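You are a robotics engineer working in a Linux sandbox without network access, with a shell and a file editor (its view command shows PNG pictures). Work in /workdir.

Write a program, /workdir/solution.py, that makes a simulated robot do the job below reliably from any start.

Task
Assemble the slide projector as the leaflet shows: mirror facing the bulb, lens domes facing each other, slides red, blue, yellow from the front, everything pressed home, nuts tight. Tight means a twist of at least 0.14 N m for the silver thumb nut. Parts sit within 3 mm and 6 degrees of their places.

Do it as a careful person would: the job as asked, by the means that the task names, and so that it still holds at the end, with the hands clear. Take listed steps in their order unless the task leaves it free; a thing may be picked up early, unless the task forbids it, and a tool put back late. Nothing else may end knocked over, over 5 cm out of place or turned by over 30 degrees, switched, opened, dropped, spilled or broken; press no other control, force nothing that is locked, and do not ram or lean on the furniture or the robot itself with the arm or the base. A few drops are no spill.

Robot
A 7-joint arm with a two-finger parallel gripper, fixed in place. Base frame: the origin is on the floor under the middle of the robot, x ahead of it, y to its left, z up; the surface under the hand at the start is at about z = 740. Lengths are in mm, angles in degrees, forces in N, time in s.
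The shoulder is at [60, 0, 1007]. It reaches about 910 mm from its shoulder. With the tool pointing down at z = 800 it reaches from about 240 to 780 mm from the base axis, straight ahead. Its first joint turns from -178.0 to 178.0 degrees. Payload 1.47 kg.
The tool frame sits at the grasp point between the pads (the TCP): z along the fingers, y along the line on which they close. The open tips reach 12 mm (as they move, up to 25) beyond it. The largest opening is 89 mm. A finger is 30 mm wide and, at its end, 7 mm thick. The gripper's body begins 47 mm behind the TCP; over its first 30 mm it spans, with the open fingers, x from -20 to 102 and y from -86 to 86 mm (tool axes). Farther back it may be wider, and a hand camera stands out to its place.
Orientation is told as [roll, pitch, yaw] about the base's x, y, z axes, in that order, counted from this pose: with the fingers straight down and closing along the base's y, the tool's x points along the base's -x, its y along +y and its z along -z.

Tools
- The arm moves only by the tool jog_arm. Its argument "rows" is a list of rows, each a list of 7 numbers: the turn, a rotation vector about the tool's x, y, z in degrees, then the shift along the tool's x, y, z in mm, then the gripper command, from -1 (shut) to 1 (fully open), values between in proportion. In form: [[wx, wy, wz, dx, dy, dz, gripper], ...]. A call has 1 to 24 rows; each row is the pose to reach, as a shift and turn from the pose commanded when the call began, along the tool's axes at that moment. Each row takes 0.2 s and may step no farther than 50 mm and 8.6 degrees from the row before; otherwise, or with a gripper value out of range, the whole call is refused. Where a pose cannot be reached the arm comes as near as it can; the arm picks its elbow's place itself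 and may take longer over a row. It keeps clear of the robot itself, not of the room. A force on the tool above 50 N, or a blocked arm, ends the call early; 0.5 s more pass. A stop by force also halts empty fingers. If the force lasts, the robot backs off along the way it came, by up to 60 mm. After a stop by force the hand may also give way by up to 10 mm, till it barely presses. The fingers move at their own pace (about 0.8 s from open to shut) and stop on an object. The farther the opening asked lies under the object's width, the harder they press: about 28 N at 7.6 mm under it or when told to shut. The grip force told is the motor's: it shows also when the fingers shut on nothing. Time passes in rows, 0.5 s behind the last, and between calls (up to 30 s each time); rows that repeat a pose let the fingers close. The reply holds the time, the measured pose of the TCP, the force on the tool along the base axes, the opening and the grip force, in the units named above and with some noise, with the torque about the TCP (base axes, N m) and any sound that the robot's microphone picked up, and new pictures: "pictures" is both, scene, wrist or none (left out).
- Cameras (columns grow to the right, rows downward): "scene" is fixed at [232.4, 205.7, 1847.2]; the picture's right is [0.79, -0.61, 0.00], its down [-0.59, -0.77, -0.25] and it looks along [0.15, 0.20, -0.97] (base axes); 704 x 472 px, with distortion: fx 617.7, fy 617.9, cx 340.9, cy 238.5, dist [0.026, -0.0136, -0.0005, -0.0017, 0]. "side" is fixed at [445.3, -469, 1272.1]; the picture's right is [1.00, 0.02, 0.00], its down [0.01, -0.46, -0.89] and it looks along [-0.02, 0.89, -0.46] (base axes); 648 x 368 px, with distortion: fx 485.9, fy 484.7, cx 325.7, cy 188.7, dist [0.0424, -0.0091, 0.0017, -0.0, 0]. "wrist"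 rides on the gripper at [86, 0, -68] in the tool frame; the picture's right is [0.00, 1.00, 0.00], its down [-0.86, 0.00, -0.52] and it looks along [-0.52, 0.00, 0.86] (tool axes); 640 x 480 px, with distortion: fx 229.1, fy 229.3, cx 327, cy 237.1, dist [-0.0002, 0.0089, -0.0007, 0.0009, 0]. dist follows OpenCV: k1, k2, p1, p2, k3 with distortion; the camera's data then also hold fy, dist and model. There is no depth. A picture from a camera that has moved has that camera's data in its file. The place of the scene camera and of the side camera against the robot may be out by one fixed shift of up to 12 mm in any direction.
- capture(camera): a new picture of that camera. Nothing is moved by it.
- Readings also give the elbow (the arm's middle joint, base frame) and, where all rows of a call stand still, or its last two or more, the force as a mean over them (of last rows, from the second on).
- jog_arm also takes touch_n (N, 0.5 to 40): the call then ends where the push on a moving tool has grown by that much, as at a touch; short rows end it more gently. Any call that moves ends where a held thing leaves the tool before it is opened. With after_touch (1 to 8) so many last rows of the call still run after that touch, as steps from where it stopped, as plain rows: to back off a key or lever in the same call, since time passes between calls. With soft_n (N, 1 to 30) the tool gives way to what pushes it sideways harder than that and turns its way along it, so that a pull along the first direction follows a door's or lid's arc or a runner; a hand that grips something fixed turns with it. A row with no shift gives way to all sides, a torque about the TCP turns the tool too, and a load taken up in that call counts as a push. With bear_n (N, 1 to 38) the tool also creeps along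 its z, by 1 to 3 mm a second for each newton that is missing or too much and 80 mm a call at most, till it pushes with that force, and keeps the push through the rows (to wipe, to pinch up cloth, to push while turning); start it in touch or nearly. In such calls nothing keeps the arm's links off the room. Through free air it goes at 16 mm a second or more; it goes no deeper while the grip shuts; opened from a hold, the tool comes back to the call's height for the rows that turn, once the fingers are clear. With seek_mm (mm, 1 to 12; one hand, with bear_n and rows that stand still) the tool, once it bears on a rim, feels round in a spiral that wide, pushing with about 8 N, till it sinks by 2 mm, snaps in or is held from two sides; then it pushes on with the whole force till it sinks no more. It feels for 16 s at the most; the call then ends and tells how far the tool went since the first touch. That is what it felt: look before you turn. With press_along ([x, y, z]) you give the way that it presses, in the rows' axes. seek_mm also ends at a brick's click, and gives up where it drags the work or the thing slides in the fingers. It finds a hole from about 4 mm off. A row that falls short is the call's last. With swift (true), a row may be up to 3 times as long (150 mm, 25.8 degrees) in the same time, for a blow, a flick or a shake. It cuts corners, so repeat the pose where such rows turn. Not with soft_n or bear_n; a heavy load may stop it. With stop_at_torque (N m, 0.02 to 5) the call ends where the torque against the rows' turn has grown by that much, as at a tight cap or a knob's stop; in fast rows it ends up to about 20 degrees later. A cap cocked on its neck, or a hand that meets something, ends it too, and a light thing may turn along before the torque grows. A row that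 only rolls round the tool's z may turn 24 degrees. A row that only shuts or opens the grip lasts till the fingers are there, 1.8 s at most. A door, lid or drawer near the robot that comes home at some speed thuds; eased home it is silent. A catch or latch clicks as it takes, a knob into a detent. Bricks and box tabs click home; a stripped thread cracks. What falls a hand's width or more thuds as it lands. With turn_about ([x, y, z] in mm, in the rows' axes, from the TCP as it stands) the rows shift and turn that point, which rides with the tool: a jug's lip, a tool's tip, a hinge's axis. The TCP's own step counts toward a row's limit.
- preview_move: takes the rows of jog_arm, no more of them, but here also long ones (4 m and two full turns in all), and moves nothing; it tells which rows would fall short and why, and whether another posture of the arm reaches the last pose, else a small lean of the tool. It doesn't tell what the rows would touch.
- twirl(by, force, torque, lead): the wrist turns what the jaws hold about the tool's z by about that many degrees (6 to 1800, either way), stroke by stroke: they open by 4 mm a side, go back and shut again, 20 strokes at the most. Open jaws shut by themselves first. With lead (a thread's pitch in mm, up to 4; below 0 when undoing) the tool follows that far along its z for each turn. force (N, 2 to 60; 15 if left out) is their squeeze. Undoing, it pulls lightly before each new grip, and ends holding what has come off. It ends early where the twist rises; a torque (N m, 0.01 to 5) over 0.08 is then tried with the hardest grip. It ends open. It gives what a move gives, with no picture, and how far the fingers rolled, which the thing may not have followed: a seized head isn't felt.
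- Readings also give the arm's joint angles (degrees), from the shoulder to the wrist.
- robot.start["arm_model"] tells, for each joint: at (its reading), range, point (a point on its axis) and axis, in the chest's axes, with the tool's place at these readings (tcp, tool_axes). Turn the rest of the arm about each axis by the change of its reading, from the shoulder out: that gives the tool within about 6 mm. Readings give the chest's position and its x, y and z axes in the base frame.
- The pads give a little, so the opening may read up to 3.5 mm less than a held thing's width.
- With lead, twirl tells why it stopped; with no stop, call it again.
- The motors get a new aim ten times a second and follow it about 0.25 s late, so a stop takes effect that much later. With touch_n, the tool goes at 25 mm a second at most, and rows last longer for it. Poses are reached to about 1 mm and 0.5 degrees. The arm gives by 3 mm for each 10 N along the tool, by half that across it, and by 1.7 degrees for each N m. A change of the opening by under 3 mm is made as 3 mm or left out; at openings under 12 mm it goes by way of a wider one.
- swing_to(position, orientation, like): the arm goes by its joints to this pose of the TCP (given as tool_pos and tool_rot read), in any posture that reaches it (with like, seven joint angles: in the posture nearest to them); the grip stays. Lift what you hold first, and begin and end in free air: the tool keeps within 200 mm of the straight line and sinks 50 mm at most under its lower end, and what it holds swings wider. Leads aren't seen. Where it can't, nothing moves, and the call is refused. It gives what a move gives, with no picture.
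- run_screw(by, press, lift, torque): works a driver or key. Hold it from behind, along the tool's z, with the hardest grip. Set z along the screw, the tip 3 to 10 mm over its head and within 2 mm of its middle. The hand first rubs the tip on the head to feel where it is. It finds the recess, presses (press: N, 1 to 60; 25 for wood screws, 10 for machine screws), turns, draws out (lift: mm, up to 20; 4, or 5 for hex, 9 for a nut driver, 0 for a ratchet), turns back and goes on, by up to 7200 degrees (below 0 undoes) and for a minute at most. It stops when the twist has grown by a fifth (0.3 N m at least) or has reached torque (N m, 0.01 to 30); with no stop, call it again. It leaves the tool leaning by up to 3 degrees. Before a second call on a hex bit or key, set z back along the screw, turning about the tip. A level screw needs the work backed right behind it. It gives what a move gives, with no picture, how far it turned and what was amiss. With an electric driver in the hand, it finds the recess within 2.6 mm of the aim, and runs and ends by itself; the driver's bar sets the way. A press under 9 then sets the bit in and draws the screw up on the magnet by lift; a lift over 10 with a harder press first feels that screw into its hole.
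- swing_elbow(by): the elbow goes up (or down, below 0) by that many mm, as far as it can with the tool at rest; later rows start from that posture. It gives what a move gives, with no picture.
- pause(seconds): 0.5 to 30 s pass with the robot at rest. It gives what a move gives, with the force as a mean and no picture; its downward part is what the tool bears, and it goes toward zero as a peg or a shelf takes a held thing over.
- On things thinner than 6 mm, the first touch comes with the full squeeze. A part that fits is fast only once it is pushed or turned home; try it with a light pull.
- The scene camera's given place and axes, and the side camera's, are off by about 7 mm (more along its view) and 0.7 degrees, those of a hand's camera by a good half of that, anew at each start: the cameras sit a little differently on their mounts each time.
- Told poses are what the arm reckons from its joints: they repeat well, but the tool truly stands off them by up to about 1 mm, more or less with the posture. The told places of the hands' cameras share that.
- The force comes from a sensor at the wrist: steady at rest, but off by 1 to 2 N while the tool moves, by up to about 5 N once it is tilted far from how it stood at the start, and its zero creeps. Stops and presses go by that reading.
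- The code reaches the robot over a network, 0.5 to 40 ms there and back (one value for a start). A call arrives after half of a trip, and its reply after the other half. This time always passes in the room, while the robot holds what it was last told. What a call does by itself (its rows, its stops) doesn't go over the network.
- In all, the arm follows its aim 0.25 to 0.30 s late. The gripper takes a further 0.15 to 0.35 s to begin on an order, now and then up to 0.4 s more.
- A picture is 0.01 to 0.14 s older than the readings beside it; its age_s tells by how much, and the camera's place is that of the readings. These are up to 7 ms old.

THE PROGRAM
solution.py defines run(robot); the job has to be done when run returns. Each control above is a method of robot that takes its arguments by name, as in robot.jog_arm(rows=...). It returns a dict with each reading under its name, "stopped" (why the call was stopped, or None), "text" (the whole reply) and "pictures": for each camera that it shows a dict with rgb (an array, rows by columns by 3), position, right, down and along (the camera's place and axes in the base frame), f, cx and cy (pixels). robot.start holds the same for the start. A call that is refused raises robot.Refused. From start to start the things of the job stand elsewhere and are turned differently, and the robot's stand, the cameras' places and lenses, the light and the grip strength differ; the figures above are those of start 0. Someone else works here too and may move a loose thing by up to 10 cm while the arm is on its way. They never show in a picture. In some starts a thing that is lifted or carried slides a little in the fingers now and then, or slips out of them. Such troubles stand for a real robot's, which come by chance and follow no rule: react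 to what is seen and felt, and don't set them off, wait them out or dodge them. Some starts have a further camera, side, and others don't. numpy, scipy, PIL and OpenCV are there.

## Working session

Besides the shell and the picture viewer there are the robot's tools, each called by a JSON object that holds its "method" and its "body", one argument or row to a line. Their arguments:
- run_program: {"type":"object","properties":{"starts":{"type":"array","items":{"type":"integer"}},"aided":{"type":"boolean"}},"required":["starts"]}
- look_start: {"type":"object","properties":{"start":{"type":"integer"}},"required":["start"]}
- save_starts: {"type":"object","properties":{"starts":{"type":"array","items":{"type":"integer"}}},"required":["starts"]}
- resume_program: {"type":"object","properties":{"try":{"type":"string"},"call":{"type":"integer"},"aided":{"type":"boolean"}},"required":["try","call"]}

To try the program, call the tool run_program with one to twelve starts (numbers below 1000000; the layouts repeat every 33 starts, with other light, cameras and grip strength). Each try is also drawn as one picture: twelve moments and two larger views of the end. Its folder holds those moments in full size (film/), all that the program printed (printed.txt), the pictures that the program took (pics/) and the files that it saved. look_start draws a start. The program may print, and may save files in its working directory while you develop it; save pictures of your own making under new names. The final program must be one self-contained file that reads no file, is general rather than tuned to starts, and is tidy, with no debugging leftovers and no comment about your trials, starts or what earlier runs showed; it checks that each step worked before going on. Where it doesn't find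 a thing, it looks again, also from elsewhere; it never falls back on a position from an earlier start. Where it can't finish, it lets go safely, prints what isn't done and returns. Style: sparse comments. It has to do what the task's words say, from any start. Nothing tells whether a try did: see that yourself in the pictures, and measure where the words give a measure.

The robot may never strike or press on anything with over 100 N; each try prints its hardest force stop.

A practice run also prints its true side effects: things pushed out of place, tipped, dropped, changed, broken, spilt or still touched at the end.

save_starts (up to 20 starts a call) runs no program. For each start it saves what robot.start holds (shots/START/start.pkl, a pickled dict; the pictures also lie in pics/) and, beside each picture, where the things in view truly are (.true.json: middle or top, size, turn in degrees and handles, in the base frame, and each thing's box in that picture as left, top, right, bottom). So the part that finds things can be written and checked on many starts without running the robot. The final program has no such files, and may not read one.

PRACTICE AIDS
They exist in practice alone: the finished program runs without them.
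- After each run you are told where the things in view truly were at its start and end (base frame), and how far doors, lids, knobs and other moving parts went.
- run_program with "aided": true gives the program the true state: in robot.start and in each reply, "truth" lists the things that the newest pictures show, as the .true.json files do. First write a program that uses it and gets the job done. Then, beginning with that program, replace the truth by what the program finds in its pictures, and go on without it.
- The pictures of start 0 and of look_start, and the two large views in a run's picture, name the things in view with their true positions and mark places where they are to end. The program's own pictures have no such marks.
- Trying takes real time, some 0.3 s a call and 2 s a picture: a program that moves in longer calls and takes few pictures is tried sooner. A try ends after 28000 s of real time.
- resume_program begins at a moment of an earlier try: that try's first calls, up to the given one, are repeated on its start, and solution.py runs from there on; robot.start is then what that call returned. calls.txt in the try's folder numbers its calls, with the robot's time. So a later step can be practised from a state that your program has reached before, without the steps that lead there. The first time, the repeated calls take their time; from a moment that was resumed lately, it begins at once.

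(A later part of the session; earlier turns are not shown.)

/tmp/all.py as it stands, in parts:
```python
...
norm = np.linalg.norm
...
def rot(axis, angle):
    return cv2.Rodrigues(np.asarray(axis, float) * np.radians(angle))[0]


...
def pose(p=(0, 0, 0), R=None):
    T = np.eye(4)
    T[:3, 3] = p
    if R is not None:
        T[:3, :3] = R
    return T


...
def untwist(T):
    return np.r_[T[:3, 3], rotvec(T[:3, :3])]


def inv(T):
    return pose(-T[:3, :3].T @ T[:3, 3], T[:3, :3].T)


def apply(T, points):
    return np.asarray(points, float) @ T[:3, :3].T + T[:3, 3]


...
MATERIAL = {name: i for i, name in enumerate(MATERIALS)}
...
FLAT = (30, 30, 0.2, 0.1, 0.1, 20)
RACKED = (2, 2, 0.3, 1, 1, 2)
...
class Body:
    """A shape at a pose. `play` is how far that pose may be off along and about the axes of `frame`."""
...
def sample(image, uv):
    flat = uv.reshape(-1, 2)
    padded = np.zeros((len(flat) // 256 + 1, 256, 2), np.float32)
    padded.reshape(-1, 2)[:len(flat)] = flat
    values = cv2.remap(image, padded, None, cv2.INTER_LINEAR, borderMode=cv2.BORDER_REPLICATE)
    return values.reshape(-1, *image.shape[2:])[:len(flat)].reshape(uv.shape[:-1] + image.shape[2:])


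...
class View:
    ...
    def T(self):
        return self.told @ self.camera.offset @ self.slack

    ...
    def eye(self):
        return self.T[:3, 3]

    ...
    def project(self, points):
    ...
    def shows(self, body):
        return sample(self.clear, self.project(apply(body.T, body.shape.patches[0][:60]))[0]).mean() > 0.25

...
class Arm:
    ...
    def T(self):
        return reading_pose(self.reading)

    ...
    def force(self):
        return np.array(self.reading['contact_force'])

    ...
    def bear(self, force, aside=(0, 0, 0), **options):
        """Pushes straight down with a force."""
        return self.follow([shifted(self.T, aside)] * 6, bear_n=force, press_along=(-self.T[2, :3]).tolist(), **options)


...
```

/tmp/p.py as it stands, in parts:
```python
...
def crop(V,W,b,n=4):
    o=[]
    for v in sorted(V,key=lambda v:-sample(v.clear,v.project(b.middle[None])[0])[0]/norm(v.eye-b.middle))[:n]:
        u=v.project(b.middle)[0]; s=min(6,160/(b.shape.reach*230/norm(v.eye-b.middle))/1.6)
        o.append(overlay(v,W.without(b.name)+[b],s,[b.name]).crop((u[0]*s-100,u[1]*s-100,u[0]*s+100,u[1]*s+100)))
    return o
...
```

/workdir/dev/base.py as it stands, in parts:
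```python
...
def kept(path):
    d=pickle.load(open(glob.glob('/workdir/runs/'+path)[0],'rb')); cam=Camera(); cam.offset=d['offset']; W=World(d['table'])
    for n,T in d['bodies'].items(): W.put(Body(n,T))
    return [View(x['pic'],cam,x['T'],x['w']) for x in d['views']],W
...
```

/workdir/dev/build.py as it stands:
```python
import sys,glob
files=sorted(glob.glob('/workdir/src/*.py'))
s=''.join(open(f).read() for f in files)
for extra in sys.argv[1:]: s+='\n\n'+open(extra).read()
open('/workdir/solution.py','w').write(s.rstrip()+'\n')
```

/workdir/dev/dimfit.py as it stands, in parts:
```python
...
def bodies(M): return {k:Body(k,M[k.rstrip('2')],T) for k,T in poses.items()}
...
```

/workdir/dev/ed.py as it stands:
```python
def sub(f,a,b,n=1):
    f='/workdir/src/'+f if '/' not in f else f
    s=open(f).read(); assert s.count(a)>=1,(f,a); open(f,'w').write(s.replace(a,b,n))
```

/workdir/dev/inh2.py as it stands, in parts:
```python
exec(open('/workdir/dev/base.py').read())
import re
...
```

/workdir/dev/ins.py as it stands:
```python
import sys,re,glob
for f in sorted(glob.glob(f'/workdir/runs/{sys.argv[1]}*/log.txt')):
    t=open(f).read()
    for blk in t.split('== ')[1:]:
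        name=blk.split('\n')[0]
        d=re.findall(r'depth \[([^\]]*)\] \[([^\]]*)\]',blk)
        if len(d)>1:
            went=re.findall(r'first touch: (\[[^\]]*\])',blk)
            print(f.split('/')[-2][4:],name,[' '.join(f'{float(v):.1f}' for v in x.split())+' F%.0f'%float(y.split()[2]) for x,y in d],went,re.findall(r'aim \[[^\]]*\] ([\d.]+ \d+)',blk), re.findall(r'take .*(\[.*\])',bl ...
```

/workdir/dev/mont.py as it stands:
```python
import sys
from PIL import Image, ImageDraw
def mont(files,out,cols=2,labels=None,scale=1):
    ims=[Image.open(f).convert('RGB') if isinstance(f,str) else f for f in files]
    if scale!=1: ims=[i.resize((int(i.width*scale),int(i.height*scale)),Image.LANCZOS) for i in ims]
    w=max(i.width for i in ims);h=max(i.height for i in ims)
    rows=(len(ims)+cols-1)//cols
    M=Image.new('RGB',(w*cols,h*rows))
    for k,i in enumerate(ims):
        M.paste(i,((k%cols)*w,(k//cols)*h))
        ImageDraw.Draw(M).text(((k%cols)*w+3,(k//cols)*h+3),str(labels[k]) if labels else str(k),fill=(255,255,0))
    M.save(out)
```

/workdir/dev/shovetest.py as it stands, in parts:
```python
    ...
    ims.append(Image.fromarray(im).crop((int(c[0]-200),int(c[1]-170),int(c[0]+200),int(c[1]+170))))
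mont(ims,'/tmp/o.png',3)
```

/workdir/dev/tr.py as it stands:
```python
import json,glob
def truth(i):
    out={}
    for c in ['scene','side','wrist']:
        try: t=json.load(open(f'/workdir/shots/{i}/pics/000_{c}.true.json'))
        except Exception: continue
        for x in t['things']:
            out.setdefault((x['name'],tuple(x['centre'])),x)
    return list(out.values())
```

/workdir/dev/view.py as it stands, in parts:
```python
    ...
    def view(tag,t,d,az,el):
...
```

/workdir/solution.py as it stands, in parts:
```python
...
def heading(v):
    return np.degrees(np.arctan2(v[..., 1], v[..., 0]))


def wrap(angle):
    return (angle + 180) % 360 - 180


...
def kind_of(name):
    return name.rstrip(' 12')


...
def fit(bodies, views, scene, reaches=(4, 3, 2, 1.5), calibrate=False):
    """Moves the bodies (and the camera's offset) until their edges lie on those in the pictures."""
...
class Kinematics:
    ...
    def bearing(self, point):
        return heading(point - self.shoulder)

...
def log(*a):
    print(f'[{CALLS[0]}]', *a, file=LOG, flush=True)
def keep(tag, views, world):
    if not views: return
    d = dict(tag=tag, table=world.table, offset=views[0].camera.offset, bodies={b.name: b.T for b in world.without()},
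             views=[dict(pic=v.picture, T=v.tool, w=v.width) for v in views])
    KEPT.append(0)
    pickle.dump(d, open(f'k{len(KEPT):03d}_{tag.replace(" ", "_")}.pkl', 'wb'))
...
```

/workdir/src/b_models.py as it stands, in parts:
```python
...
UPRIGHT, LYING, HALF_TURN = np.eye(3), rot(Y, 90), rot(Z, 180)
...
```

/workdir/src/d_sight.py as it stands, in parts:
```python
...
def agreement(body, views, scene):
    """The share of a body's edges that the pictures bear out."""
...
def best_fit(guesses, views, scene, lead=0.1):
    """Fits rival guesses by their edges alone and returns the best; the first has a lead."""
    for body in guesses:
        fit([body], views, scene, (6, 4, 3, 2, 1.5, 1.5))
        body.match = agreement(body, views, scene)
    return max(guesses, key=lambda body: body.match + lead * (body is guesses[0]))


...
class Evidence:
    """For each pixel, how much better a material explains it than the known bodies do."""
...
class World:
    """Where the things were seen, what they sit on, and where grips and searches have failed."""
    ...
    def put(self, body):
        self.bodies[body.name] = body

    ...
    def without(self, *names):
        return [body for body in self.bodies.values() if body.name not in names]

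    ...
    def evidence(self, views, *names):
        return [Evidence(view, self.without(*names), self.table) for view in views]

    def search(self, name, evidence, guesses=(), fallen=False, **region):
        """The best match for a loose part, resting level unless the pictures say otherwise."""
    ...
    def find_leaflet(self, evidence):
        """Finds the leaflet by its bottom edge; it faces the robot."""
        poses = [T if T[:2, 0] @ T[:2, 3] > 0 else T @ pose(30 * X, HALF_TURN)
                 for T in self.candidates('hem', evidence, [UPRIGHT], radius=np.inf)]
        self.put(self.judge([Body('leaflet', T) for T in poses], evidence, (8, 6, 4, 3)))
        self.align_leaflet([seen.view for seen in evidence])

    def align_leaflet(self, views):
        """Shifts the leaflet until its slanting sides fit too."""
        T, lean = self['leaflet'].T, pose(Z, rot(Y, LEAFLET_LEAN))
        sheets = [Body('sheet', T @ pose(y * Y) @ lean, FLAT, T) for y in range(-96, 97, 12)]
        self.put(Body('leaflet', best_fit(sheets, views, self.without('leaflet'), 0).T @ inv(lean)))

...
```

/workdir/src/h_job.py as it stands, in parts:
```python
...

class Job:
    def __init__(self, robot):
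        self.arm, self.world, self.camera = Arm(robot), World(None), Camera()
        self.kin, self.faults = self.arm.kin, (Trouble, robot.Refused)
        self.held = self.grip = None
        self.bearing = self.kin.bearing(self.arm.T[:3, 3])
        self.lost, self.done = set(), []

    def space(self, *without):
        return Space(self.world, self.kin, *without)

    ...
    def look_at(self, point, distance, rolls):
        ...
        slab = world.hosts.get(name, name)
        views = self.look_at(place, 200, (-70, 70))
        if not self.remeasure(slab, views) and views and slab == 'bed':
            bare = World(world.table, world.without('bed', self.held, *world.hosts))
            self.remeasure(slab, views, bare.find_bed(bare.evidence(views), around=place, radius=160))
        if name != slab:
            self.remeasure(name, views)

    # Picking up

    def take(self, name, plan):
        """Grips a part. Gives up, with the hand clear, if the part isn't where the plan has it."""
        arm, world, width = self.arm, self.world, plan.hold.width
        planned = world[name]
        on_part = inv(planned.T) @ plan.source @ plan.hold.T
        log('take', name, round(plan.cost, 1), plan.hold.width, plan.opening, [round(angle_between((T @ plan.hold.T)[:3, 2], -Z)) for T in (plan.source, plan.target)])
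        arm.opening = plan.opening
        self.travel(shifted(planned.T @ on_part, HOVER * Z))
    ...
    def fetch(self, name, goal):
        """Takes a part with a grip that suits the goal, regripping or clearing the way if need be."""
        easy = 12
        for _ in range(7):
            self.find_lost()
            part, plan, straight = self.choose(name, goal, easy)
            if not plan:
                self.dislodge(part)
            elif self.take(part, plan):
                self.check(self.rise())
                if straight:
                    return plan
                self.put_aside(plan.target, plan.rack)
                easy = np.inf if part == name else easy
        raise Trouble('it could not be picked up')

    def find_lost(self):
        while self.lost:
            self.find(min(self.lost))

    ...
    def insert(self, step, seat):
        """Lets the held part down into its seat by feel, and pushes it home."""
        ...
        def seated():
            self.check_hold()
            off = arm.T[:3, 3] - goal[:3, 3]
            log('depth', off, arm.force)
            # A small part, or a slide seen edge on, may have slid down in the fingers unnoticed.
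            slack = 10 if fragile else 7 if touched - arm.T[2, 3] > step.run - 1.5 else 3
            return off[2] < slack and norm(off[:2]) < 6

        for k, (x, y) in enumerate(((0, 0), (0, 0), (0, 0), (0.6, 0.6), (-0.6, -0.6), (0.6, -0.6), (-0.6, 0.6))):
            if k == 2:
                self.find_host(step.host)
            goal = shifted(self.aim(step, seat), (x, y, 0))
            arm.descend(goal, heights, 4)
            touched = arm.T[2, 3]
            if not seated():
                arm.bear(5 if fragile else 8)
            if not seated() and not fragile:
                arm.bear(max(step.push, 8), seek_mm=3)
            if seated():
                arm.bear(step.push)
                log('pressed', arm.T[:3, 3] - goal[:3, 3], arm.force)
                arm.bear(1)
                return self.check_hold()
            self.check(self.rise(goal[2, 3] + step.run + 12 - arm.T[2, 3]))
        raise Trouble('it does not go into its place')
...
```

```bash
cd /workdir && cat > /tmp/t8.py <<'EOF'
exec(open('/workdir/dev/base.py').read())
for f in sorted(glob.glob('/workdir/runs/0[12]*/k???_survey.pkl')):
    r=f.split('runs/')[1]
    if r[:3]<'016' or r[:3]=='017': continue
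    V,W=kept(r); T=W['leaflet'].T; off=V[0].camera.offset; V[0].camera.offset=np.eye(4)
    B=World(W.table); B.find_leaflet(B.evidence(V[:3])); a=untwist(inv(T)@B['leaflet'].T)
    V[0].camera.offset=off; W.put(B['leaflet']); t=time.time(); W.align_leaflet(V)
    print(r[:11],a[[0,1,5]],untwist(inv(T)@W['leaflet'].T)[[0,1,5]],round(agreement(Body('sheet',W['leaflet'].T@pose(Z,rot(Y,28))),V[:3],W.without('leaflet')),2),round(time.time()-t),flush=True)
    if 'start25' in r:
        del W.bodies['carrier']
        b=W.search('carrier',W.evidence(V,'carrier')); print(b.middle,b.scores)
EOF
python3 /tmp/t8.py
```

```text
016_start33 [ 0.13 -6.55 -0.01] [-7.81  2.81  0.05] 0.69 1
016_start34 [-0.16 -0.06 -0.  ] [ 2.42 -6.83 -0.47] 0.66 1
016_start35 [-0.44  2.18 -0.02] [-5.74 -1.81  0.04] 0.65 2
016_start39 [-2.37 -0.72 -0.12] [-5.61 -1.68  0.2 ] 0.58 2
016_start40 [0.2  0.9  0.12] [-3.47 -9.19 -0.13] 0.65 1
016_start46 [ 0.34 -0.73  0.25] [-1.84 -0.89  0.3 ] 0.68 1
016_start57 [ 0.49 -0.07  0.13] [-0.94 -5.33  0.15] 0.68 1
016_start59 [-0.22  3.04  0.04] [-1.48  1.19  0.1 ] 0.61 1
019_start37 [ 0.12 -0.33 -0.02] [-5.89 -3.68 -0.3 ] 0.56 1
019_start38 [ 0.83 -2.34  0.2 ] [-0.48  4.76  0.12] 0.22 1
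019_start41 [-0.63 -0.23 -0.05] [-0.61  6.86  0.24] 0.72 1
019_start46 [ 0.32 -1.25  0.45] [-1.77 -0.98  0.32] 0.72 1
020_start10 [-0.19  0.42 -0.05] [-6.3  -0.82 -0.11] 0.71 1
020_start12 [ 2.7  -1.01  1.52] [ 5.21 -4.9   0.18] 0.65 1
020_start14 [ 0.3   3.62 -0.15] [-5.04  4.9  -0.09] 0.65 1
020_start15 [ 0.05 -1.66  0.08] [ 5.72 -3.4  -0.51] 0.72 1
020_start17 [ 0.12 -0.72  0.01] [-5.17 -4.11 -0.14] 0.73 1
020_start4/ [-0.08  0.63  0.05] [-1.61  0.54  0.14] 0.72 1
020_start5/ [-0.32  1.11 -0.02] [ 3.25  2.67 -0.06] 0.65 1
020_start8/ [-0.53  2.89 -0.01] [-5.26 -1.2  -0.01] 0.65 1
021_start18 [-0.07  1.46 -0.08] [-3.95 -0.58  0.02] 0.57 1
021_start22 [-0.7  -8.72  0.62] [-1.63 -6.27  0.21] 0.64 1
021_start23 [-0.55 -2.94  0.02] [-5.07 -3.12 -0.16] 0.56 1
021_start25 [  0.12 -36.07   0.02] [  0.12 -39.08  -0.16] 0.59 1
[607.3  147.31 770.25] (np.float64(1.2893046813374087), np.float64(0.4791854112332914))
021_start27 [ 0.15 -3.98 -0.01] [-5.3  -4.32  0.08] 0.62 1
021_start28 [ 1.01 12.11 -0.09] [-4.59 -0.5  -0.14] 0.63 1
021_start29 [ 10.56 -96.07   0.04] [ 9.59 -4.06  0.92] 0.32 1
021_start43 [-0.31  1.16 -0.01] [-3.18 -5.74 -0.49] 0.64 1
```

```bash
cd /workdir && python3 - <<'EOF'
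import sys; sys.path.insert(0,'dev')
from ed import sub
sub('src/d_sight.py',"T @ pose(y * Y) @ lean, FLAT, T) for y in range(-96, 97, 12)]","T @ pose((x, y, 0)) @ lean, FLAT, T) for x in (-9, 0, 9) for y in range(-72, 73, 12)]")
EOF
sed -i "s/if r\[:3\]<'016' or r\[:3\]=='017'/if r[:11] not in ('019_start38','021_start29','021_start25','021_start28')/" /tmp/t8.py; python3 /tmp/t8.py; python3 dev/ins.py 021 | python3 -c "
import sys,re
for l in sys.stdin:
    d=re.findall(r\"'([-\d. ]+F-?\d+)'\",l)
    if len(set(d))>1: print(l.strip())
"; grep -h -E "twirl|rolled" runs/021_start{43,18,22,29}/log.txt | sed -E 's/ +/ /g' | cut -c1-210 | head -44
```

```text
019_start38 [ 0.83 -2.35  0.19] [-12.47  -2.82  -0.1 ] 0.69 3
021_start25 [  0.11 -36.04   0.03] [  0.12 -39.08  -0.16] 0.56 3
[607.31 147.3  770.42] (np.float64(1.2873217177662062), np.float64(0.4786989035491737))
021_start28 [ 0.99  5.04 -0.11] [-4.59 -0.54 -0.14] 0.61 3
021_start29 [10.63 -2.66 -0.14] [0.07 0.13 0.98] 0.6 3
start18 knob ['0.8 0.5 4.3 F-1', '1.1 0.7 1.4 F8', '1.1 0.7 1.4 F8'] [] ['0.25 219'] ['[0, 0]']
start18 lens 1 ['-0.3 -0.3 23.7 F-1', '0.3 -0.2 4.0 F-0', '-0.3 -0.3 -0.4 F10'] ['[-0.2, -0.4, -1.1]'] ['0.53 599'] ['[0, 0]']
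start22 bulb ['-0.6 -0.8 6.2 F-0', '-0.5 -0.8 -1.5 F8', '-0.5 -0.8 -1.5 F8'] [] ['0.48 543'] ['[0, 0]']
start22 knob ['-0.1 -0.2 8.8 F0', '0.2 0.0 8.9 F8', '-0.8 -0.7 -0.2 F2'] ['[-1.1, -0.7, -9.1]'] ['0.18 152'] ['[12, 15]']
start22 cowl ['0.4 0.2 7.7 F-1', '1.2 0.7 0.2 F7', '1.2 0.7 0.2 F7'] [] ['0.77 129'] ['[0, 0]']
start22 nut 1 ['-0.3 -0.5 3.7 F-0', '-0.4 -0.9 0.3 F9', '-0.4 -0.9 0.3 F9'] [] ['0.22 230'] ['[0, 0]']
start22 nut 2 ['-0.1 -0.4 4.2 F-0', '0.1 -0.4 4.1 F8', '-0.5 -0.9 -0.3 F0'] ['[-0.6, -0.5, -4.3]'] ['0.25 283'] ['[1, 0]']
start23 knob ['0.5 0.6 10.3 F0', '0.5 0.9 0.9 F6', '0.5 0.9 0.9 F6'] [] ['0.49 395'] ['[0, 0]']
start23 mirror ['-0.4 -0.3 23.9 F-0', '-0.5 0.1 6.4 F1', '-0.4 0.3 -0.5 F7'] ['[-0.4, -0.3, -0.8]'] ['0.3 568'] ['[0, 0]']
start23 cowl ['-0.6 -0.4 6.7 F-0', '0.7 0.7 -0.4 F9', '0.7 0.7 -0.4 F9'] [] ['0.63 138'] ['[11, 15]']
start23 nut 2 ['0.3 -0.3 4.0 F0', '0.1 -0.0 3.5 F6', '-0.6 -1.3 -1.1 F1'] ['[-0.6, -0.9, -4.6]'] ['0.42 303'] ['[2, 0]']
start25 lens 2 ['0.3 0.2 24.0 F0', '0.2 -0.5 10.4 F-1', '0.0 -0.5 -0.5 F7'] ['[-0.4, -0.4, -0.6]'] ['0.43 529'] ['[1, 0]']
start27 lens 1 ['0.0 -0.1 11.5 F-1', '-0.1 -0.1 -0.1 F5', '-0.1 -0.1 -0.1 F5'] [] ['0.27 403'] ['[1, 0]']
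start27 lens 2 ['-0.1 -0.2 23.8 F-1', '-0.3 -0.6 7.6 F-0', '-1.5 -0.6 -1.0 F0'] ['[-1.1, -0.3, -0.4]'] ['0.4 568'] ['[1, 0]']
start27 filter ['-0.4 0.0 23.4 F-0', '-0.2 0.1 4.2 F0', '-0.6 -1.1 -0.4 F0'] ['[-0.1, -1.2, -0.4]'] ['0.34 368'] ['[0, 0]']
start27 cowl ['0.1 0.1 7.0 F-0', '0.2 0.2 0.6 F6', '0.2 0.2 0.6 F6'] [] ['0.66 184'] ['[0, 0]']
start27 nut 2 ['0.1 0.0 4.0 F0', '0.1 -0.5 0.0 F9', '0.1 -0.5 0.0 F9'] [] ['0.54 252'] ['[2, 0]']
start28 cowl ['0.1 0.0 6.5 F-0', '1.0 0.3 -0.5 F8', '1.0 0.3 -0.5 F8'] [] ['0.77 133'] ['[1, 0]']
start28 nut 2 ['-0.3 0.5 4.3 F0', '-0.2 0.6 4.4 F8', '-1.3 -0.5 -0.6 F1'] ['[-1.0, -0.9, -5.0]'] ['0.27 211'] ['[1, 0]']
start29 knob ['-0.1 0.1 10.4 F0', '0.0 0.1 10.4 F8', '-0.5 -0.4 1.5 F1'] ['[-0.6, -0.8, -8.9]'] ['0.24 201'] ['[15, 15]']
start29 nut 1 ['-0.6 0.1 4.6 F-0', '0.3 0.2 4.3 F8', '-0.3 -0.0 -0.3 F1'] ['[-0.6, -0.2, -4.4]'] ['0.44 319'] ['[1, 0]']
start43 bulb ['-0.7 0.5 8.3 F1', '-0.4 -0.4 -0.3 F7', '-0.4 -0.4 -0.3 F7'] [] ['0.51 717'] ['[2, 0]']
start43 cowl ['-0.1 0.5 7.4 F-0', '0.1 0.5 0.5 F8', '0.1 0.5 0.5 F8'] [] ['0.7 225'] ['[15, 15]']
[254] >> None ['fingers rolled: 1060.0', 'strokes: 7']
[254] twirl [-1.1 -0.6 3.3] 2.944444444444444
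[255] >> None ['fingers rolled: 890.0', 'strokes: 6']
[255] twirl [-0.9 -0.9 1.1] 0.9666666666666663
[256] >> the twist at the wrist rose to the torque asked for ['fingers rolled: 238.0', 'strokes: 4', 'stopped: the twist at the wrist rose to the torque asked for']
[256] twirl [-0.9 -0.6 1.1] 0.4377777777777775
[275] >> None ['fingers rolled: 1070.0', 'strokes: 7']
[275] twirl [-0.1 -0.6 2.9] 2.922222222222222
[276] >> None ['fingers rolled: 900.0', 'strokes: 6']
[276] twirl [-0.2 -1.2 1.1] 0.922222222222222
[277] >> the twist at the wrist rose to the torque asked for ['fingers rolled: 248.0', 'strokes: 5', 'stopped: the twist at the wrist rose to the torque asked for']
[277] twirl [-0.3 -1.3 0.6] 0.37111111111111095
[260] >> None ['fingers rolled: 1090.0', 'strokes: 7']
[260] twirl [-0.5 0.1 2.2] 2.8777777777777773
[261] >> None ['fingers rolled: 880.0', 'strokes: 6']
[261] twirl [-0.3 -0.8 -0.9] 0.9222222222222216
[264] >> the twist at the wrist rose to the torque asked for ['fingers rolled: 203.0', 'strokes: 4', 'stopped: the twist at the wrist rose to the torque asked for']
[264] twirl [-0.1 -0.2 -0.4] 0.4711111111111105
[283] >> None ['fingers rolled: 1060.0', 'strokes: 7']
[283] twirl [-0.1 0.1 1.8] 2.944444444444444
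[284] >> None ['fingers rolled: 900.0', 'strokes: 6']
[284] twirl [-0.1 0. -0.1] 0.9444444444444442
[285] >> the twist at the wrist rose to the torque asked for ['fingers rolled: 212.0', 'strokes: 4', 'stopped: the twist at the wrist rose to the torque asked for']
[285] twirl [ 0.2 0.4 -0.6] 0.47333333333333305
[250] >> None ['fingers rolled: 1070.0', 'strokes: 7']
[250] twirl [-0.4 0.3 1.8] 2.922222222222222
[251] >> None ['fingers rolled: 900.0', 'strokes: 6']
[251] twirl [ 0. 0. -1.4] 0.922222222222222
[254] >> the twist at the wrist rose to the torque asked for ['fingers rolled: 197.0', 'strokes: 5', 'stopped: the twist at the wrist rose to the torque asked for']
[254] twirl [ 0.1 0.3 -0.7] 0.48444444444444423
[277] >> None ['fingers rolled: 1070.0', 'strokes: 7']
[277] twirl [0.3 1.8 0.4] 2.922222222222222
[280] >> None ['fingers rolled: 1070.0', 'strokes: 7']
[280] twirl [ 0.8 1.2 -0.8] 0.5444444444444443
[281] >> the twist at the wrist rose to the torque asked for ['fingers rolled: 193.0', 'strokes: 4', 'stopped: the twist at the wrist rose to the torque asked for']
[281] twirl [ 0.8 0.9 -2. ] 0.11555555555555541
[279] >> None ['fingers rolled: 1080.0', 'strokes: 7']
[279] twirl [-0.9 0. 5.3] 2.8999999999999995
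```

```bash
cd /workdir && python3 - <<'EOF'
import sys; sys.path.insert(0,'dev')
from ed import sub
sub('src/h_job.py','''            if not seated():
                arm.bear(5 if fragile else 8)
''','''            for _ in range(5):
                if not seated() and arm.force[2] < 3:
                    arm.bear(5 if fragile else 8)
''')
EOF
cat > /tmp/t9.py <<'EOF'
exec(open('/workdir/dev/base.py').read())
ims=[]
for f in sorted(glob.glob('/workdir/runs/02*/k???_survey.pkl')):
    r=f.split('runs/')[1]; V,W=kept(r); o=[]
    for n in ('mirror','lens 1','lens 2'):
        B=[Body(n,W[n].T@pose(R=R),RACKED) for R in (UPRIGHT,HALF_TURN)]
        best_fit(B,V,W.without()); o.append(np.array([b.match for b in B]))
        g=sorted(glob.glob(f[:-15]+f'k???_{n.replace(" ","_")}.pkl'))
        if g:
            v,w=kept(g[0].split('runs/')[1]); B=[Body(n,w[n].T@pose(R=R),RACKED) for R in (UPRIGHT,HALF_TURN)]
            best_fit(B,v,w.without()); o.append(np.array([b.match for b in B]))
    print(r[:11],*o)
    if r[:11] in('021_start25','020_start12'):
        for v in V:
            c=v.project(W['mirror'].middle)[0]
            if v.shows(W['mirror']): ims.append(Image.fromarray(v.rgb).crop((c[0]-70,c[1]-60,c[0]+70,c[1]+60)))
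mont(ims,'/tmp/o.png',5,scale=2.2)
EOF
python3 /tmp/t9.py
```

```text
020_start10 [0.64 0.63] [0.71 0.48] [0.66 0.63] [0.59 0.54]
020_start12 [0.53 0.41] [0.49 0.32] [0.51 0.5 ] [0.58 0.58] [0.47 0.44] [0.6  0.58]
020_start14 [0.71 0.65] [0.67 0.46] [0.7 0.7] [0.67 0.67] [0.54 0.5 ] [0.68 0.69]
020_start15 [0.7  0.64] [0.77 0.68] [0.7  0.66] [0.69 0.7 ] [0.55 0.52] [0.68 0.68]
020_start17 [0.57 0.45] [0.61 0.41] [0.59 0.59] [0.64 0.65] [0.56 0.52] [0.65 0.63]
020_start4/ [0.62 0.55] [0.71 0.49] [0.67 0.62] [0.67 0.67] [0.55 0.56] [0.63 0.64]
020_start5/ [0.59 0.51] [0.58 0.56] [0.63 0.58] [0.64 0.62] [0.52 0.49] [0.62 0.62]
020_start8/ [0.59 0.58] [0.59 0.41] [0.61 0.56] [0.61 0.61] [0.53 0.52] [0.63 0.64]
021_start18 [0.6  0.54] [0.75 0.68] [0.64 0.61] [0.58 0.6 ] [0.53 0.52] [0.62 0.64]
021_start22 [0.63 0.55] [0.74 0.66] [0.62 0.6 ] [0.58 0.58] [0.57 0.49] [0.62 0.63]
021_start23 [0.61 0.53] [0.58 0.39] [0.61 0.62] [0.6 0.6] [0.4  0.38] [0.55 0.55]
021_start25 [0.58 0.49] [0.59 0.4 ] [0.61 0.58] [0.59 0.58] [0.45 0.42] [0.58 0.59]
021_start27 [0.55 0.5 ] [0.56 0.38] [0.57 0.55] [0.56 0.56] [0.51 0.5 ] [0.59 0.6 ]
021_start28 [0.62 0.55] [0.73 0.67] [0.69 0.63] [0.64 0.63] [0.5  0.49] [0.67 0.67]
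021_start29 [0.63 0.54] [0.67 0.45] [0.67 0.64] [0.67 0.67] [0.51 0.47] [0.67 0.68]
021_start43 [0.66 0.58] [0.71 0.49] [0.67 0.63] [0.69 0.7 ] [0.59 0.54] [0.72 0.72]
```

View /tmp/o.png

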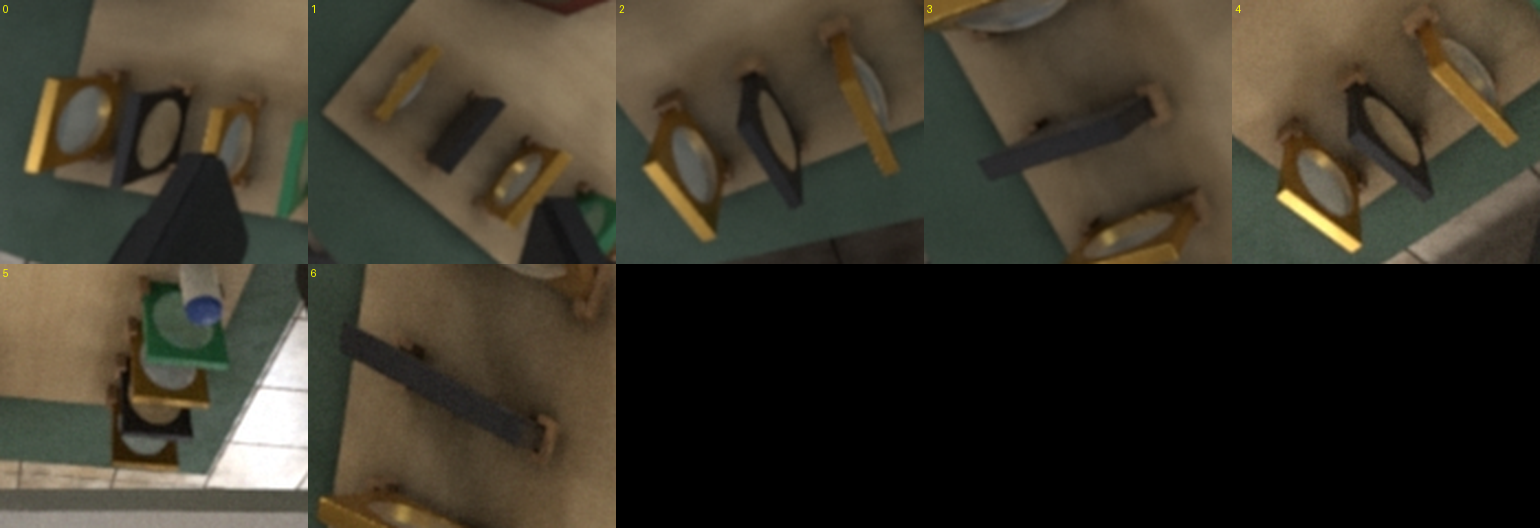

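```bash
cd /workdir && cat > /tmp/t10.py <<'EOF'
exec(open('/workdir/dev/base.py').read())
def bulge(view,T):
    dome=np.mgrid[6:8.1:1,-6:7:2,30:31].reshape(3,-1).T
    beside=np.r_[dome*(1,0.3,1)+(1,21,0),dome*(1,0.3,1)+(1,-21,0),dome+(7,0,0)]
    a,b=(sample(view.lab,view.project(apply(T,p))[0]) for p in (dome,beside))
    return norm((np.median(a,0)-np.median(b,0))*(0.3,1,1))
rows=[];ims=[]
for f in sorted(glob.glob('/workdir/runs/02*/k0[01]?_[lmf]*.pkl')):
    if 'aim' in f or 'find' in f: continue
    r=f.split('runs/')[1]; V,W=kept(r)
    for n in ('lens 1','lens 2'):
        for v in V:
            e=apply(inv(W[n].T),v.eye)-(0,0,30); ang=np.degrees(np.arcsin(e[0]/norm(e)))
            if abs(ang)<9 and norm(e)<260 and sample(v.clear,v.project(apply(W[n].T,[(14,0,30),(-14,0,30)]))[0]).min()>0.9:
                E=Evidence(v,W.without(n),W.table); dome=np.mgrid[6:8.1:1,-6:7:2,30:31].reshape(3,-1).T
                Ts=[W[n].T@pose(R=R) for R in (UPRIGHT,HALF_TURN)]
                rows.append([W[n].T[2,3]>760,ang,*[bulge(v,T) for T in Ts],*[sample(E[MATERIAL['glass']],v.project(apply(T,dome))[0]).mean() for T in Ts]])
                c=v.project(W[n].middle)[0]; ims.append(Image.fromarray(v.rgb).crop((c[0]-60,c[1]-40,c[0]+60,c[1]+40)))
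rows=np.array(rows); o=np.lexsort(rows[:,1::-1].T); print(rows[o][::max(1,len(o)//36)].round(1))
k=o[::max(1,len(o)//12)][:12]; mont([ims[i] for i in k],'/tmp/o.png',6,[round(rows[i,1]) for i in k],2)
EOF
python3 /tmp/t10.py
```

```text
[[ 0.  -6.7  5.6  3.7 -0.2 -1.9]
 [ 0.  -6.2 18.3  5.  -0.4 -2. ]
 [ 0.  -5.2 18.9  3.1 -1.  -2. ]
 [ 0.  -4.8  8.2  2.4 -1.2 -2. ]
 [ 0.  -4.8 16.7  1.8 -1.  -2. ]
 [ 0.  -3.6  6.9  3.3 -1.  -2. ]
 [ 0.  -2.6  5.3  1.8 -0.1 -2. ]
 [ 0.   8.4  8.3  2.   1.3 -0.5]
 [ 1.   1.7  6.8 15.9 -0.3 -1.9]
 [ 1.   3.   8.3 15.8 -0.1 -2. ]
 [ 1.   5.1  7.9 31.6 -0.3 -2. ]
 [ 1.   5.4  7.1 18.9 -0.1 -2. ]
 [ 1.   6.3  7.8 21.9  0.4 -2. ]
 [ 1.   7.5  8.8 13.2  0.7 -2. ]
 [ 1.   8.1  8.9  9.6  0.7 -2. ]
 [ 1.   8.1  9.3  7.6  0.8 -2. ]
 [ 1.   8.6  8.4  3.3  0.7 -2. ]]
```

View /tmp/o.png

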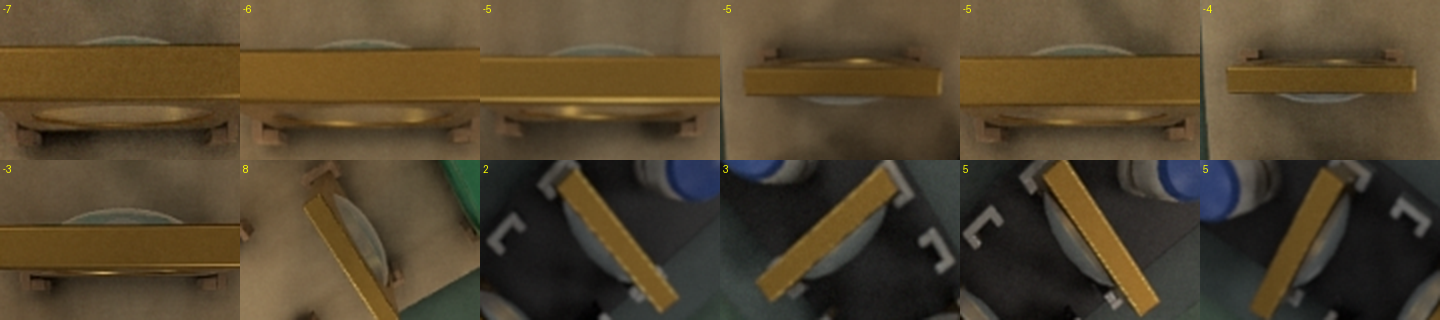

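```bash
cd /workdir && python3 - <<'EOF'
import sys; sys.path.insert(0,'dev')
from ed import sub
H='src/h_job.py'
sub(H,'''    # Picking up
''','''    def check_facing(self, name):
        """Looks which way a standing lens's dome, or the mirror's bright side, faces."""
        world, body = self.world, Body(name, self.world[name].T, RACKED)
        material, offset, sides = TELLTALES[kind_of(name)]
        edge_on = wrap(2 * (heading(body.T[:3, 1]) - self.kin.bearing(body.middle))) / 2
        views = self.look_at(apply(body.T, 30 * Z), 90, [edge_on + side for side in sides])
        if len(views) < len(sides):
            return
        fit([body], views, world.without())

        def score(T):
            view = max(views, key=lambda view: offset * apply(inv(T), view.eye)[0])
            uv = view.project(apply(T, [(offset, y, 30) for y in range(-6, 7, 2)]))[0]
            return sample(world.evidence([view], name)[0][MATERIAL[material]], uv).mean()

        about = body.T @ pose(R=HALF_TURN)
        log('facing', name, score(body.T), score(about), [apply(inv(body.T), view.eye).round() for view in views])
        keep(name + ' facing', views, world)
        if score(about) > score(body.T) + 0.5:
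            world.put(Body(name, about))

    # Picking up
''')
sub(H,'''            self.find_lost()
            part, plan''','''            self.find_lost()
            if kind_of(name) in TELLTALES and self.world[name].T[2, 2] > 0.95:
                self.check_facing(name)
            part, plan''')
sub(H,'''

class Job:''','''# What tells a plate's sides apart: a material, how far it lies out of the plate's middle, and the views needed.
TELLTALES = {'mirror': ('black', -3.8, (-70, 70)), 'lens': ('glass', 7, (0,))}


class Job:''')
EOF
cat > dev/final.py <<'EOF'
import glob,re,ast
s=''.join(open(f).read() for f in sorted(glob.glob('/workdir/src/*.py')))
out=[l for l in s.split('\n') if not re.match(r'\s*(log|keep|mark)\(',l) and not l.endswith('# DEV')]
s=re.sub(r'\n{4,}','\n\n\n','\n'.join(out)).rstrip()+'\n'
s=re.sub(r'\n+(# -{20,})',r'\n\n\n\1',s)
tree=ast.parse(s); open('/workdir/solution.py','w').write(s)
print(len(s.split('\n')),'lines; long:',[(i+1,len(l)) for i,l in enumerate(s.split('\n')) if len(l)>120])
words=re.findall(r'\w+',s)
defs=[n.name for n in ast.walk(tree) if isinstance(n,(ast.FunctionDef,ast.ClassDef))]+[t.id for n in tree.body if isinstance(n,ast.Assign) for x in n.targets for t in ast.walk(x) if isinstance(t,ast.Name)]
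print('unused',[d for d in defs if words.count(d)<2])
loads={n.attr for n in ast.walk(tree) if isinstance(n,ast.Attribute) and isinstance(n.ctx,ast.Load)}
print('unread attrs',{n.attr for n in ast.walk(tree) if isinstance(n,ast.Attribute) and isinstance(n.ctx,ast.Store)}-loads)
for f in ast.walk(tree):
    if isinstance(f,ast.FunctionDef):
        st={n.id for n in ast.walk(f) if isinstance(n,ast.Name) and isinstance(n.ctx,ast.Store)}|{a.arg for a in f.args.args}
        ld={n.id for n in ast.walk(f) if isinstance(n,ast.Name) and isinstance(n.ctx,ast.Load)}
        if st-ld-{'_','self'}: print('unused local',f.name,st-ld-{'_','self'})
EOF
python3 dev/final.py; awk 'length>120{print FILENAME":"FNR": "$0}' src/*.py | grep -v "log("
```

```text
2112 lines; long: [(702, 125), (897, 124), (926, 122), (928, 126), (1326, 124), (1499, 121), (1504, 121), (1530, 121), (1556, 122)]
unused []
unread attrs {'owner'}
src/d_sight.py:85:         self.usable = view.clear * cv2.erode(np.uint8((self.due >= 0) & (self.due != MATERIAL['paper'])), None, iterations=2)
src/d_sight.py:280:             places[:, 2] = np.maximum(places[:, 2], self.ground(places) - ((shape.corners - shape.middle) @ R[2]).min() - 5)
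src/d_sight.py:309:                 matches = sum(np.maximum(sample(seen[m], uv), 0) * counts for seen, (uv, counts) in zip(evidence, sights))
src/d_sight.py:311:                 matches = cv2.GaussianBlur(matches / (0.5 + sum(counts for _, counts in sights)), (0, 0), 0.7 * offset / step)
src/g_plan.py:64:             T = pose(point + z * (bite - tip_length(width)) + x * aside * (1 if x @ top >= 0 else -1), np.c_[x, closing, z])
src/g_plan.py:237:     free = (awkward < 180) & (room > shape.size.min() / 2 + 10) & world.on_table(grid, 25) & (world.ground(grid) < BED_Z)
src/g_plan.py:242:             poses = [T for T in poses if world.on_table(apply(T, shape.corners), 12).all() and space.gap(shape, T) >= 10]
src/g_plan.py:268:                     and space.kin.strain(T, HOVER) < 4 and space.kin.strain(path[-1], HOVER) < 4 and not space.snags(T)):
src/g_plan.py:294:         if norm(rotvec(last[:3, :3] @ first[:3, :3].T)) < 30 and norm((last - first)[:3, 3]) < 150 and abs(a - b)[6] < 90:
```

```bash
cd /workdir && wc -l src/*.py solution.py && awk 'length>120{print FILENAME": "FNR": "$0}' src/*.py && cat dev/final.py && cat dev/build.py && cat dev/dbg.py
```

```text
   260 src/a_geom.py
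   148 src/b_models.py
   210 src/c_view.py
   426 src/d_sight.py
   173 src/e_arm.py
    50 src/f_steps.py
   324 src/g_plan.py
   560 src/h_job.py
  2111 solution.py
  4262 total
src/d_sight.py: 85:         self.usable = view.clear * cv2.erode(np.uint8((self.due >= 0) & (self.due != MATERIAL['paper'])), None, iterations=2)
src/d_sight.py: 280:             places[:, 2] = np.maximum(places[:, 2], self.ground(places) - ((shape.corners - shape.middle) @ R[2]).min() - 5)
src/d_sight.py: 309:                 matches = sum(np.maximum(sample(seen[m], uv), 0) * counts for seen, (uv, counts) in zip(evidence, sights))
src/d_sight.py: 311:                 matches = cv2.GaussianBlur(matches / (0.5 + sum(counts for _, counts in sights)), (0, 0), 0.7 * offset / step)
src/g_plan.py: 64:             T = pose(point + z * (bite - tip_length(width)) + x * aside * (1 if x @ top >= 0 else -1), np.c_[x, closing, z])
src/g_plan.py: 237:     free = (awkward < 180) & (room > shape.size.min() / 2 + 10) & world.on_table(grid, 25) & (world.ground(grid) < BED_Z)
src/g_plan.py: 242:             poses = [T for T in poses if world.on_table(apply(T, shape.corners), 12).all() and space.gap(shape, T) >= 10]
src/g_plan.py: 268:                     and space.kin.strain(T, HOVER) < 4 and space.kin.strain(path[-1], HOVER) < 4 and not space.snags(T)):
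src/g_plan.py: 294:         if norm(rotvec(last[:3, :3] @ first[:3, :3].T)) < 30 and norm((last - first)[:3, 3]) < 150 and abs(a - b)[6] < 90:
src/h_job.py: 112:             log('found', name, np.array(world[name].scores), world[name].middle, angle_between(world[name].T[:3, 2], Z).round(1))
src/h_job.py: 211:         log('take', name, round(plan.cost, 1), plan.hold.width, plan.opening, [round(angle_between((T @ plan.hold.T)[:3, 2], -Z)) for T in (plan.source, plan.target)])
src/h_job.py: 464:             log('verify', body and body.middle - world[name].middle, body and body.change[3:], body and round(body.match, 2))
import glob,re,ast
s=''.join(open(f).read() for f in sorted(glob.glob('/workdir/src/*.py')))
out=[l for l in s.split('\n') if not re.match(r'\s*(log|keep|mark)\(',l) and not l.endswith('# DEV')]
s=re.sub(r'\n{4,}','\n\n\n','\n'.join(out)).rstrip()+'\n'
s=re.sub(r'\n+(# -{20,})',r'\n\n\n\1',s)
tree=ast.parse(s); open('/workdir/solution.py','w').write(s)
print(len(s.split('\n')),'lines; long:',[(i+1,len(l)) for i,l in enumerate(s.split('\n')) if len(l)>120])
words=re.findall(r'\w+',s)
defs=[n.name for n in ast.walk(tree) if isinstance(n,(ast.FunctionDef,ast.ClassDef))]+[t.id for n in tree.body if isinstance(n,ast.Assign) for x in n.targets for t in ast.walk(x) if isinstance(t,ast.Name)]
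print('unused',[d for d in defs if words.count(d)<2])
loads={n.attr for n in ast.walk(tree) if isinstance(n,ast.Attribute) and isinstance(n.ctx,ast.Load)}
print('unread attrs',{n.attr for n in ast.walk(tree) if isinstance(n,ast.Attribute) and isinstance(n.ctx,ast.Store)}-loads)
for f in ast.walk(tree):
    if isinstance(f,ast.FunctionDef):
        st={n.id for n in ast.walk(f) if isinstance(n,ast.Name) and isinstance(n.ctx,ast.Store)}|{a.arg for a in f.args.args}
        ld={n.id for n in ast.walk(f) if isinstance(n,ast.Name) and isinstance(n.ctx,ast.Load)}
        if st-ld-{'_','self'}: print('unused local',f.name,st-ld-{'_','self'})
import sys,glob
files=sorted(glob.glob('/workdir/src/*.py'))
s=''.join(open(f).read() for f in files)
for extra in sys.argv[1:]: s+='\n\n'+open(extra).read()
open('/workdir/solution.py','w').write(s.rstrip()+'\n')
import pickle, time, os, json
np.set_printoptions(precision=2, suppress=True, linewidth=200, legacy='1.25')
KEPT, CALLS = [], [0]
LOG = open('log.txt', 'w')
def log(*a):
    print(f'[{CALLS[0]}]', *a, file=LOG, flush=True)
def keep(tag, views, world):
    if not views: return
    d = dict(tag=tag, table=world.table, offset=views[0].camera.offset, bodies={b.name: b.T for b in world.without()},
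             views=[dict(pic=v.picture, T=v.tool, w=v.width) for v in views])
    KEPT.append(0)
    pickle.dump(d, open(f'k{len(KEPT):03d}_{tag.replace(" ", "_")}.pkl', 'wb'))
_call = Arm.call
def call(self, name, **a):
    r = _call(self, name, **a)
    CALLS[0] += 1
    if CALLS[0] > 1800: os._exit(3)
    extra = [l for l in self.reading['text'].split('\n') if not l.startswith(('t:', 'tool_', 'contact_f', 'mean force', 'wrist_t', 'grip_w', 'finger_f', 'joint', 'elbow', 'chest', 'stopped in row')) and l.strip()]
    if extra or r and 'as was asked' not in r:
        log('   >>', r, extra)
    return r
Arm.call = call
def trial(job, step, goal):
    pass
def mark(job, step):
    w = job.world
    pickle.dump(dict(call=CALLS[0], table=w.table, hosts=w.hosts, bodies={b.name: b.T for b in w.without()}, offset=job.camera.offset,
                     bearing=job.bearing, done=job.done, lost=job.lost, opening=job.arm.opening), open(f'state_{step.name.replace(" ", "_")}.pkl', 'wb'))
def resume(path, only=None):
    def survey(job):
        d = pickle.load(open('/workdir/runs/' + path, 'rb'))
        job.world = World(d['table'], [Body(n, T) for n, T in d['bodies'].items()])
        job.world.hosts, job.camera.offset, job.bearing, job.done, job.lost = d['hosts'], d['offset'], d['bearing'], d['done'], d['lost']
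        job.arm.opening = d['opening']; CALLS[0] = d['call']
        STEPS[:] = [s for s in STEPS if s.name not in job.done][:only]
    Job.survey = survey
```

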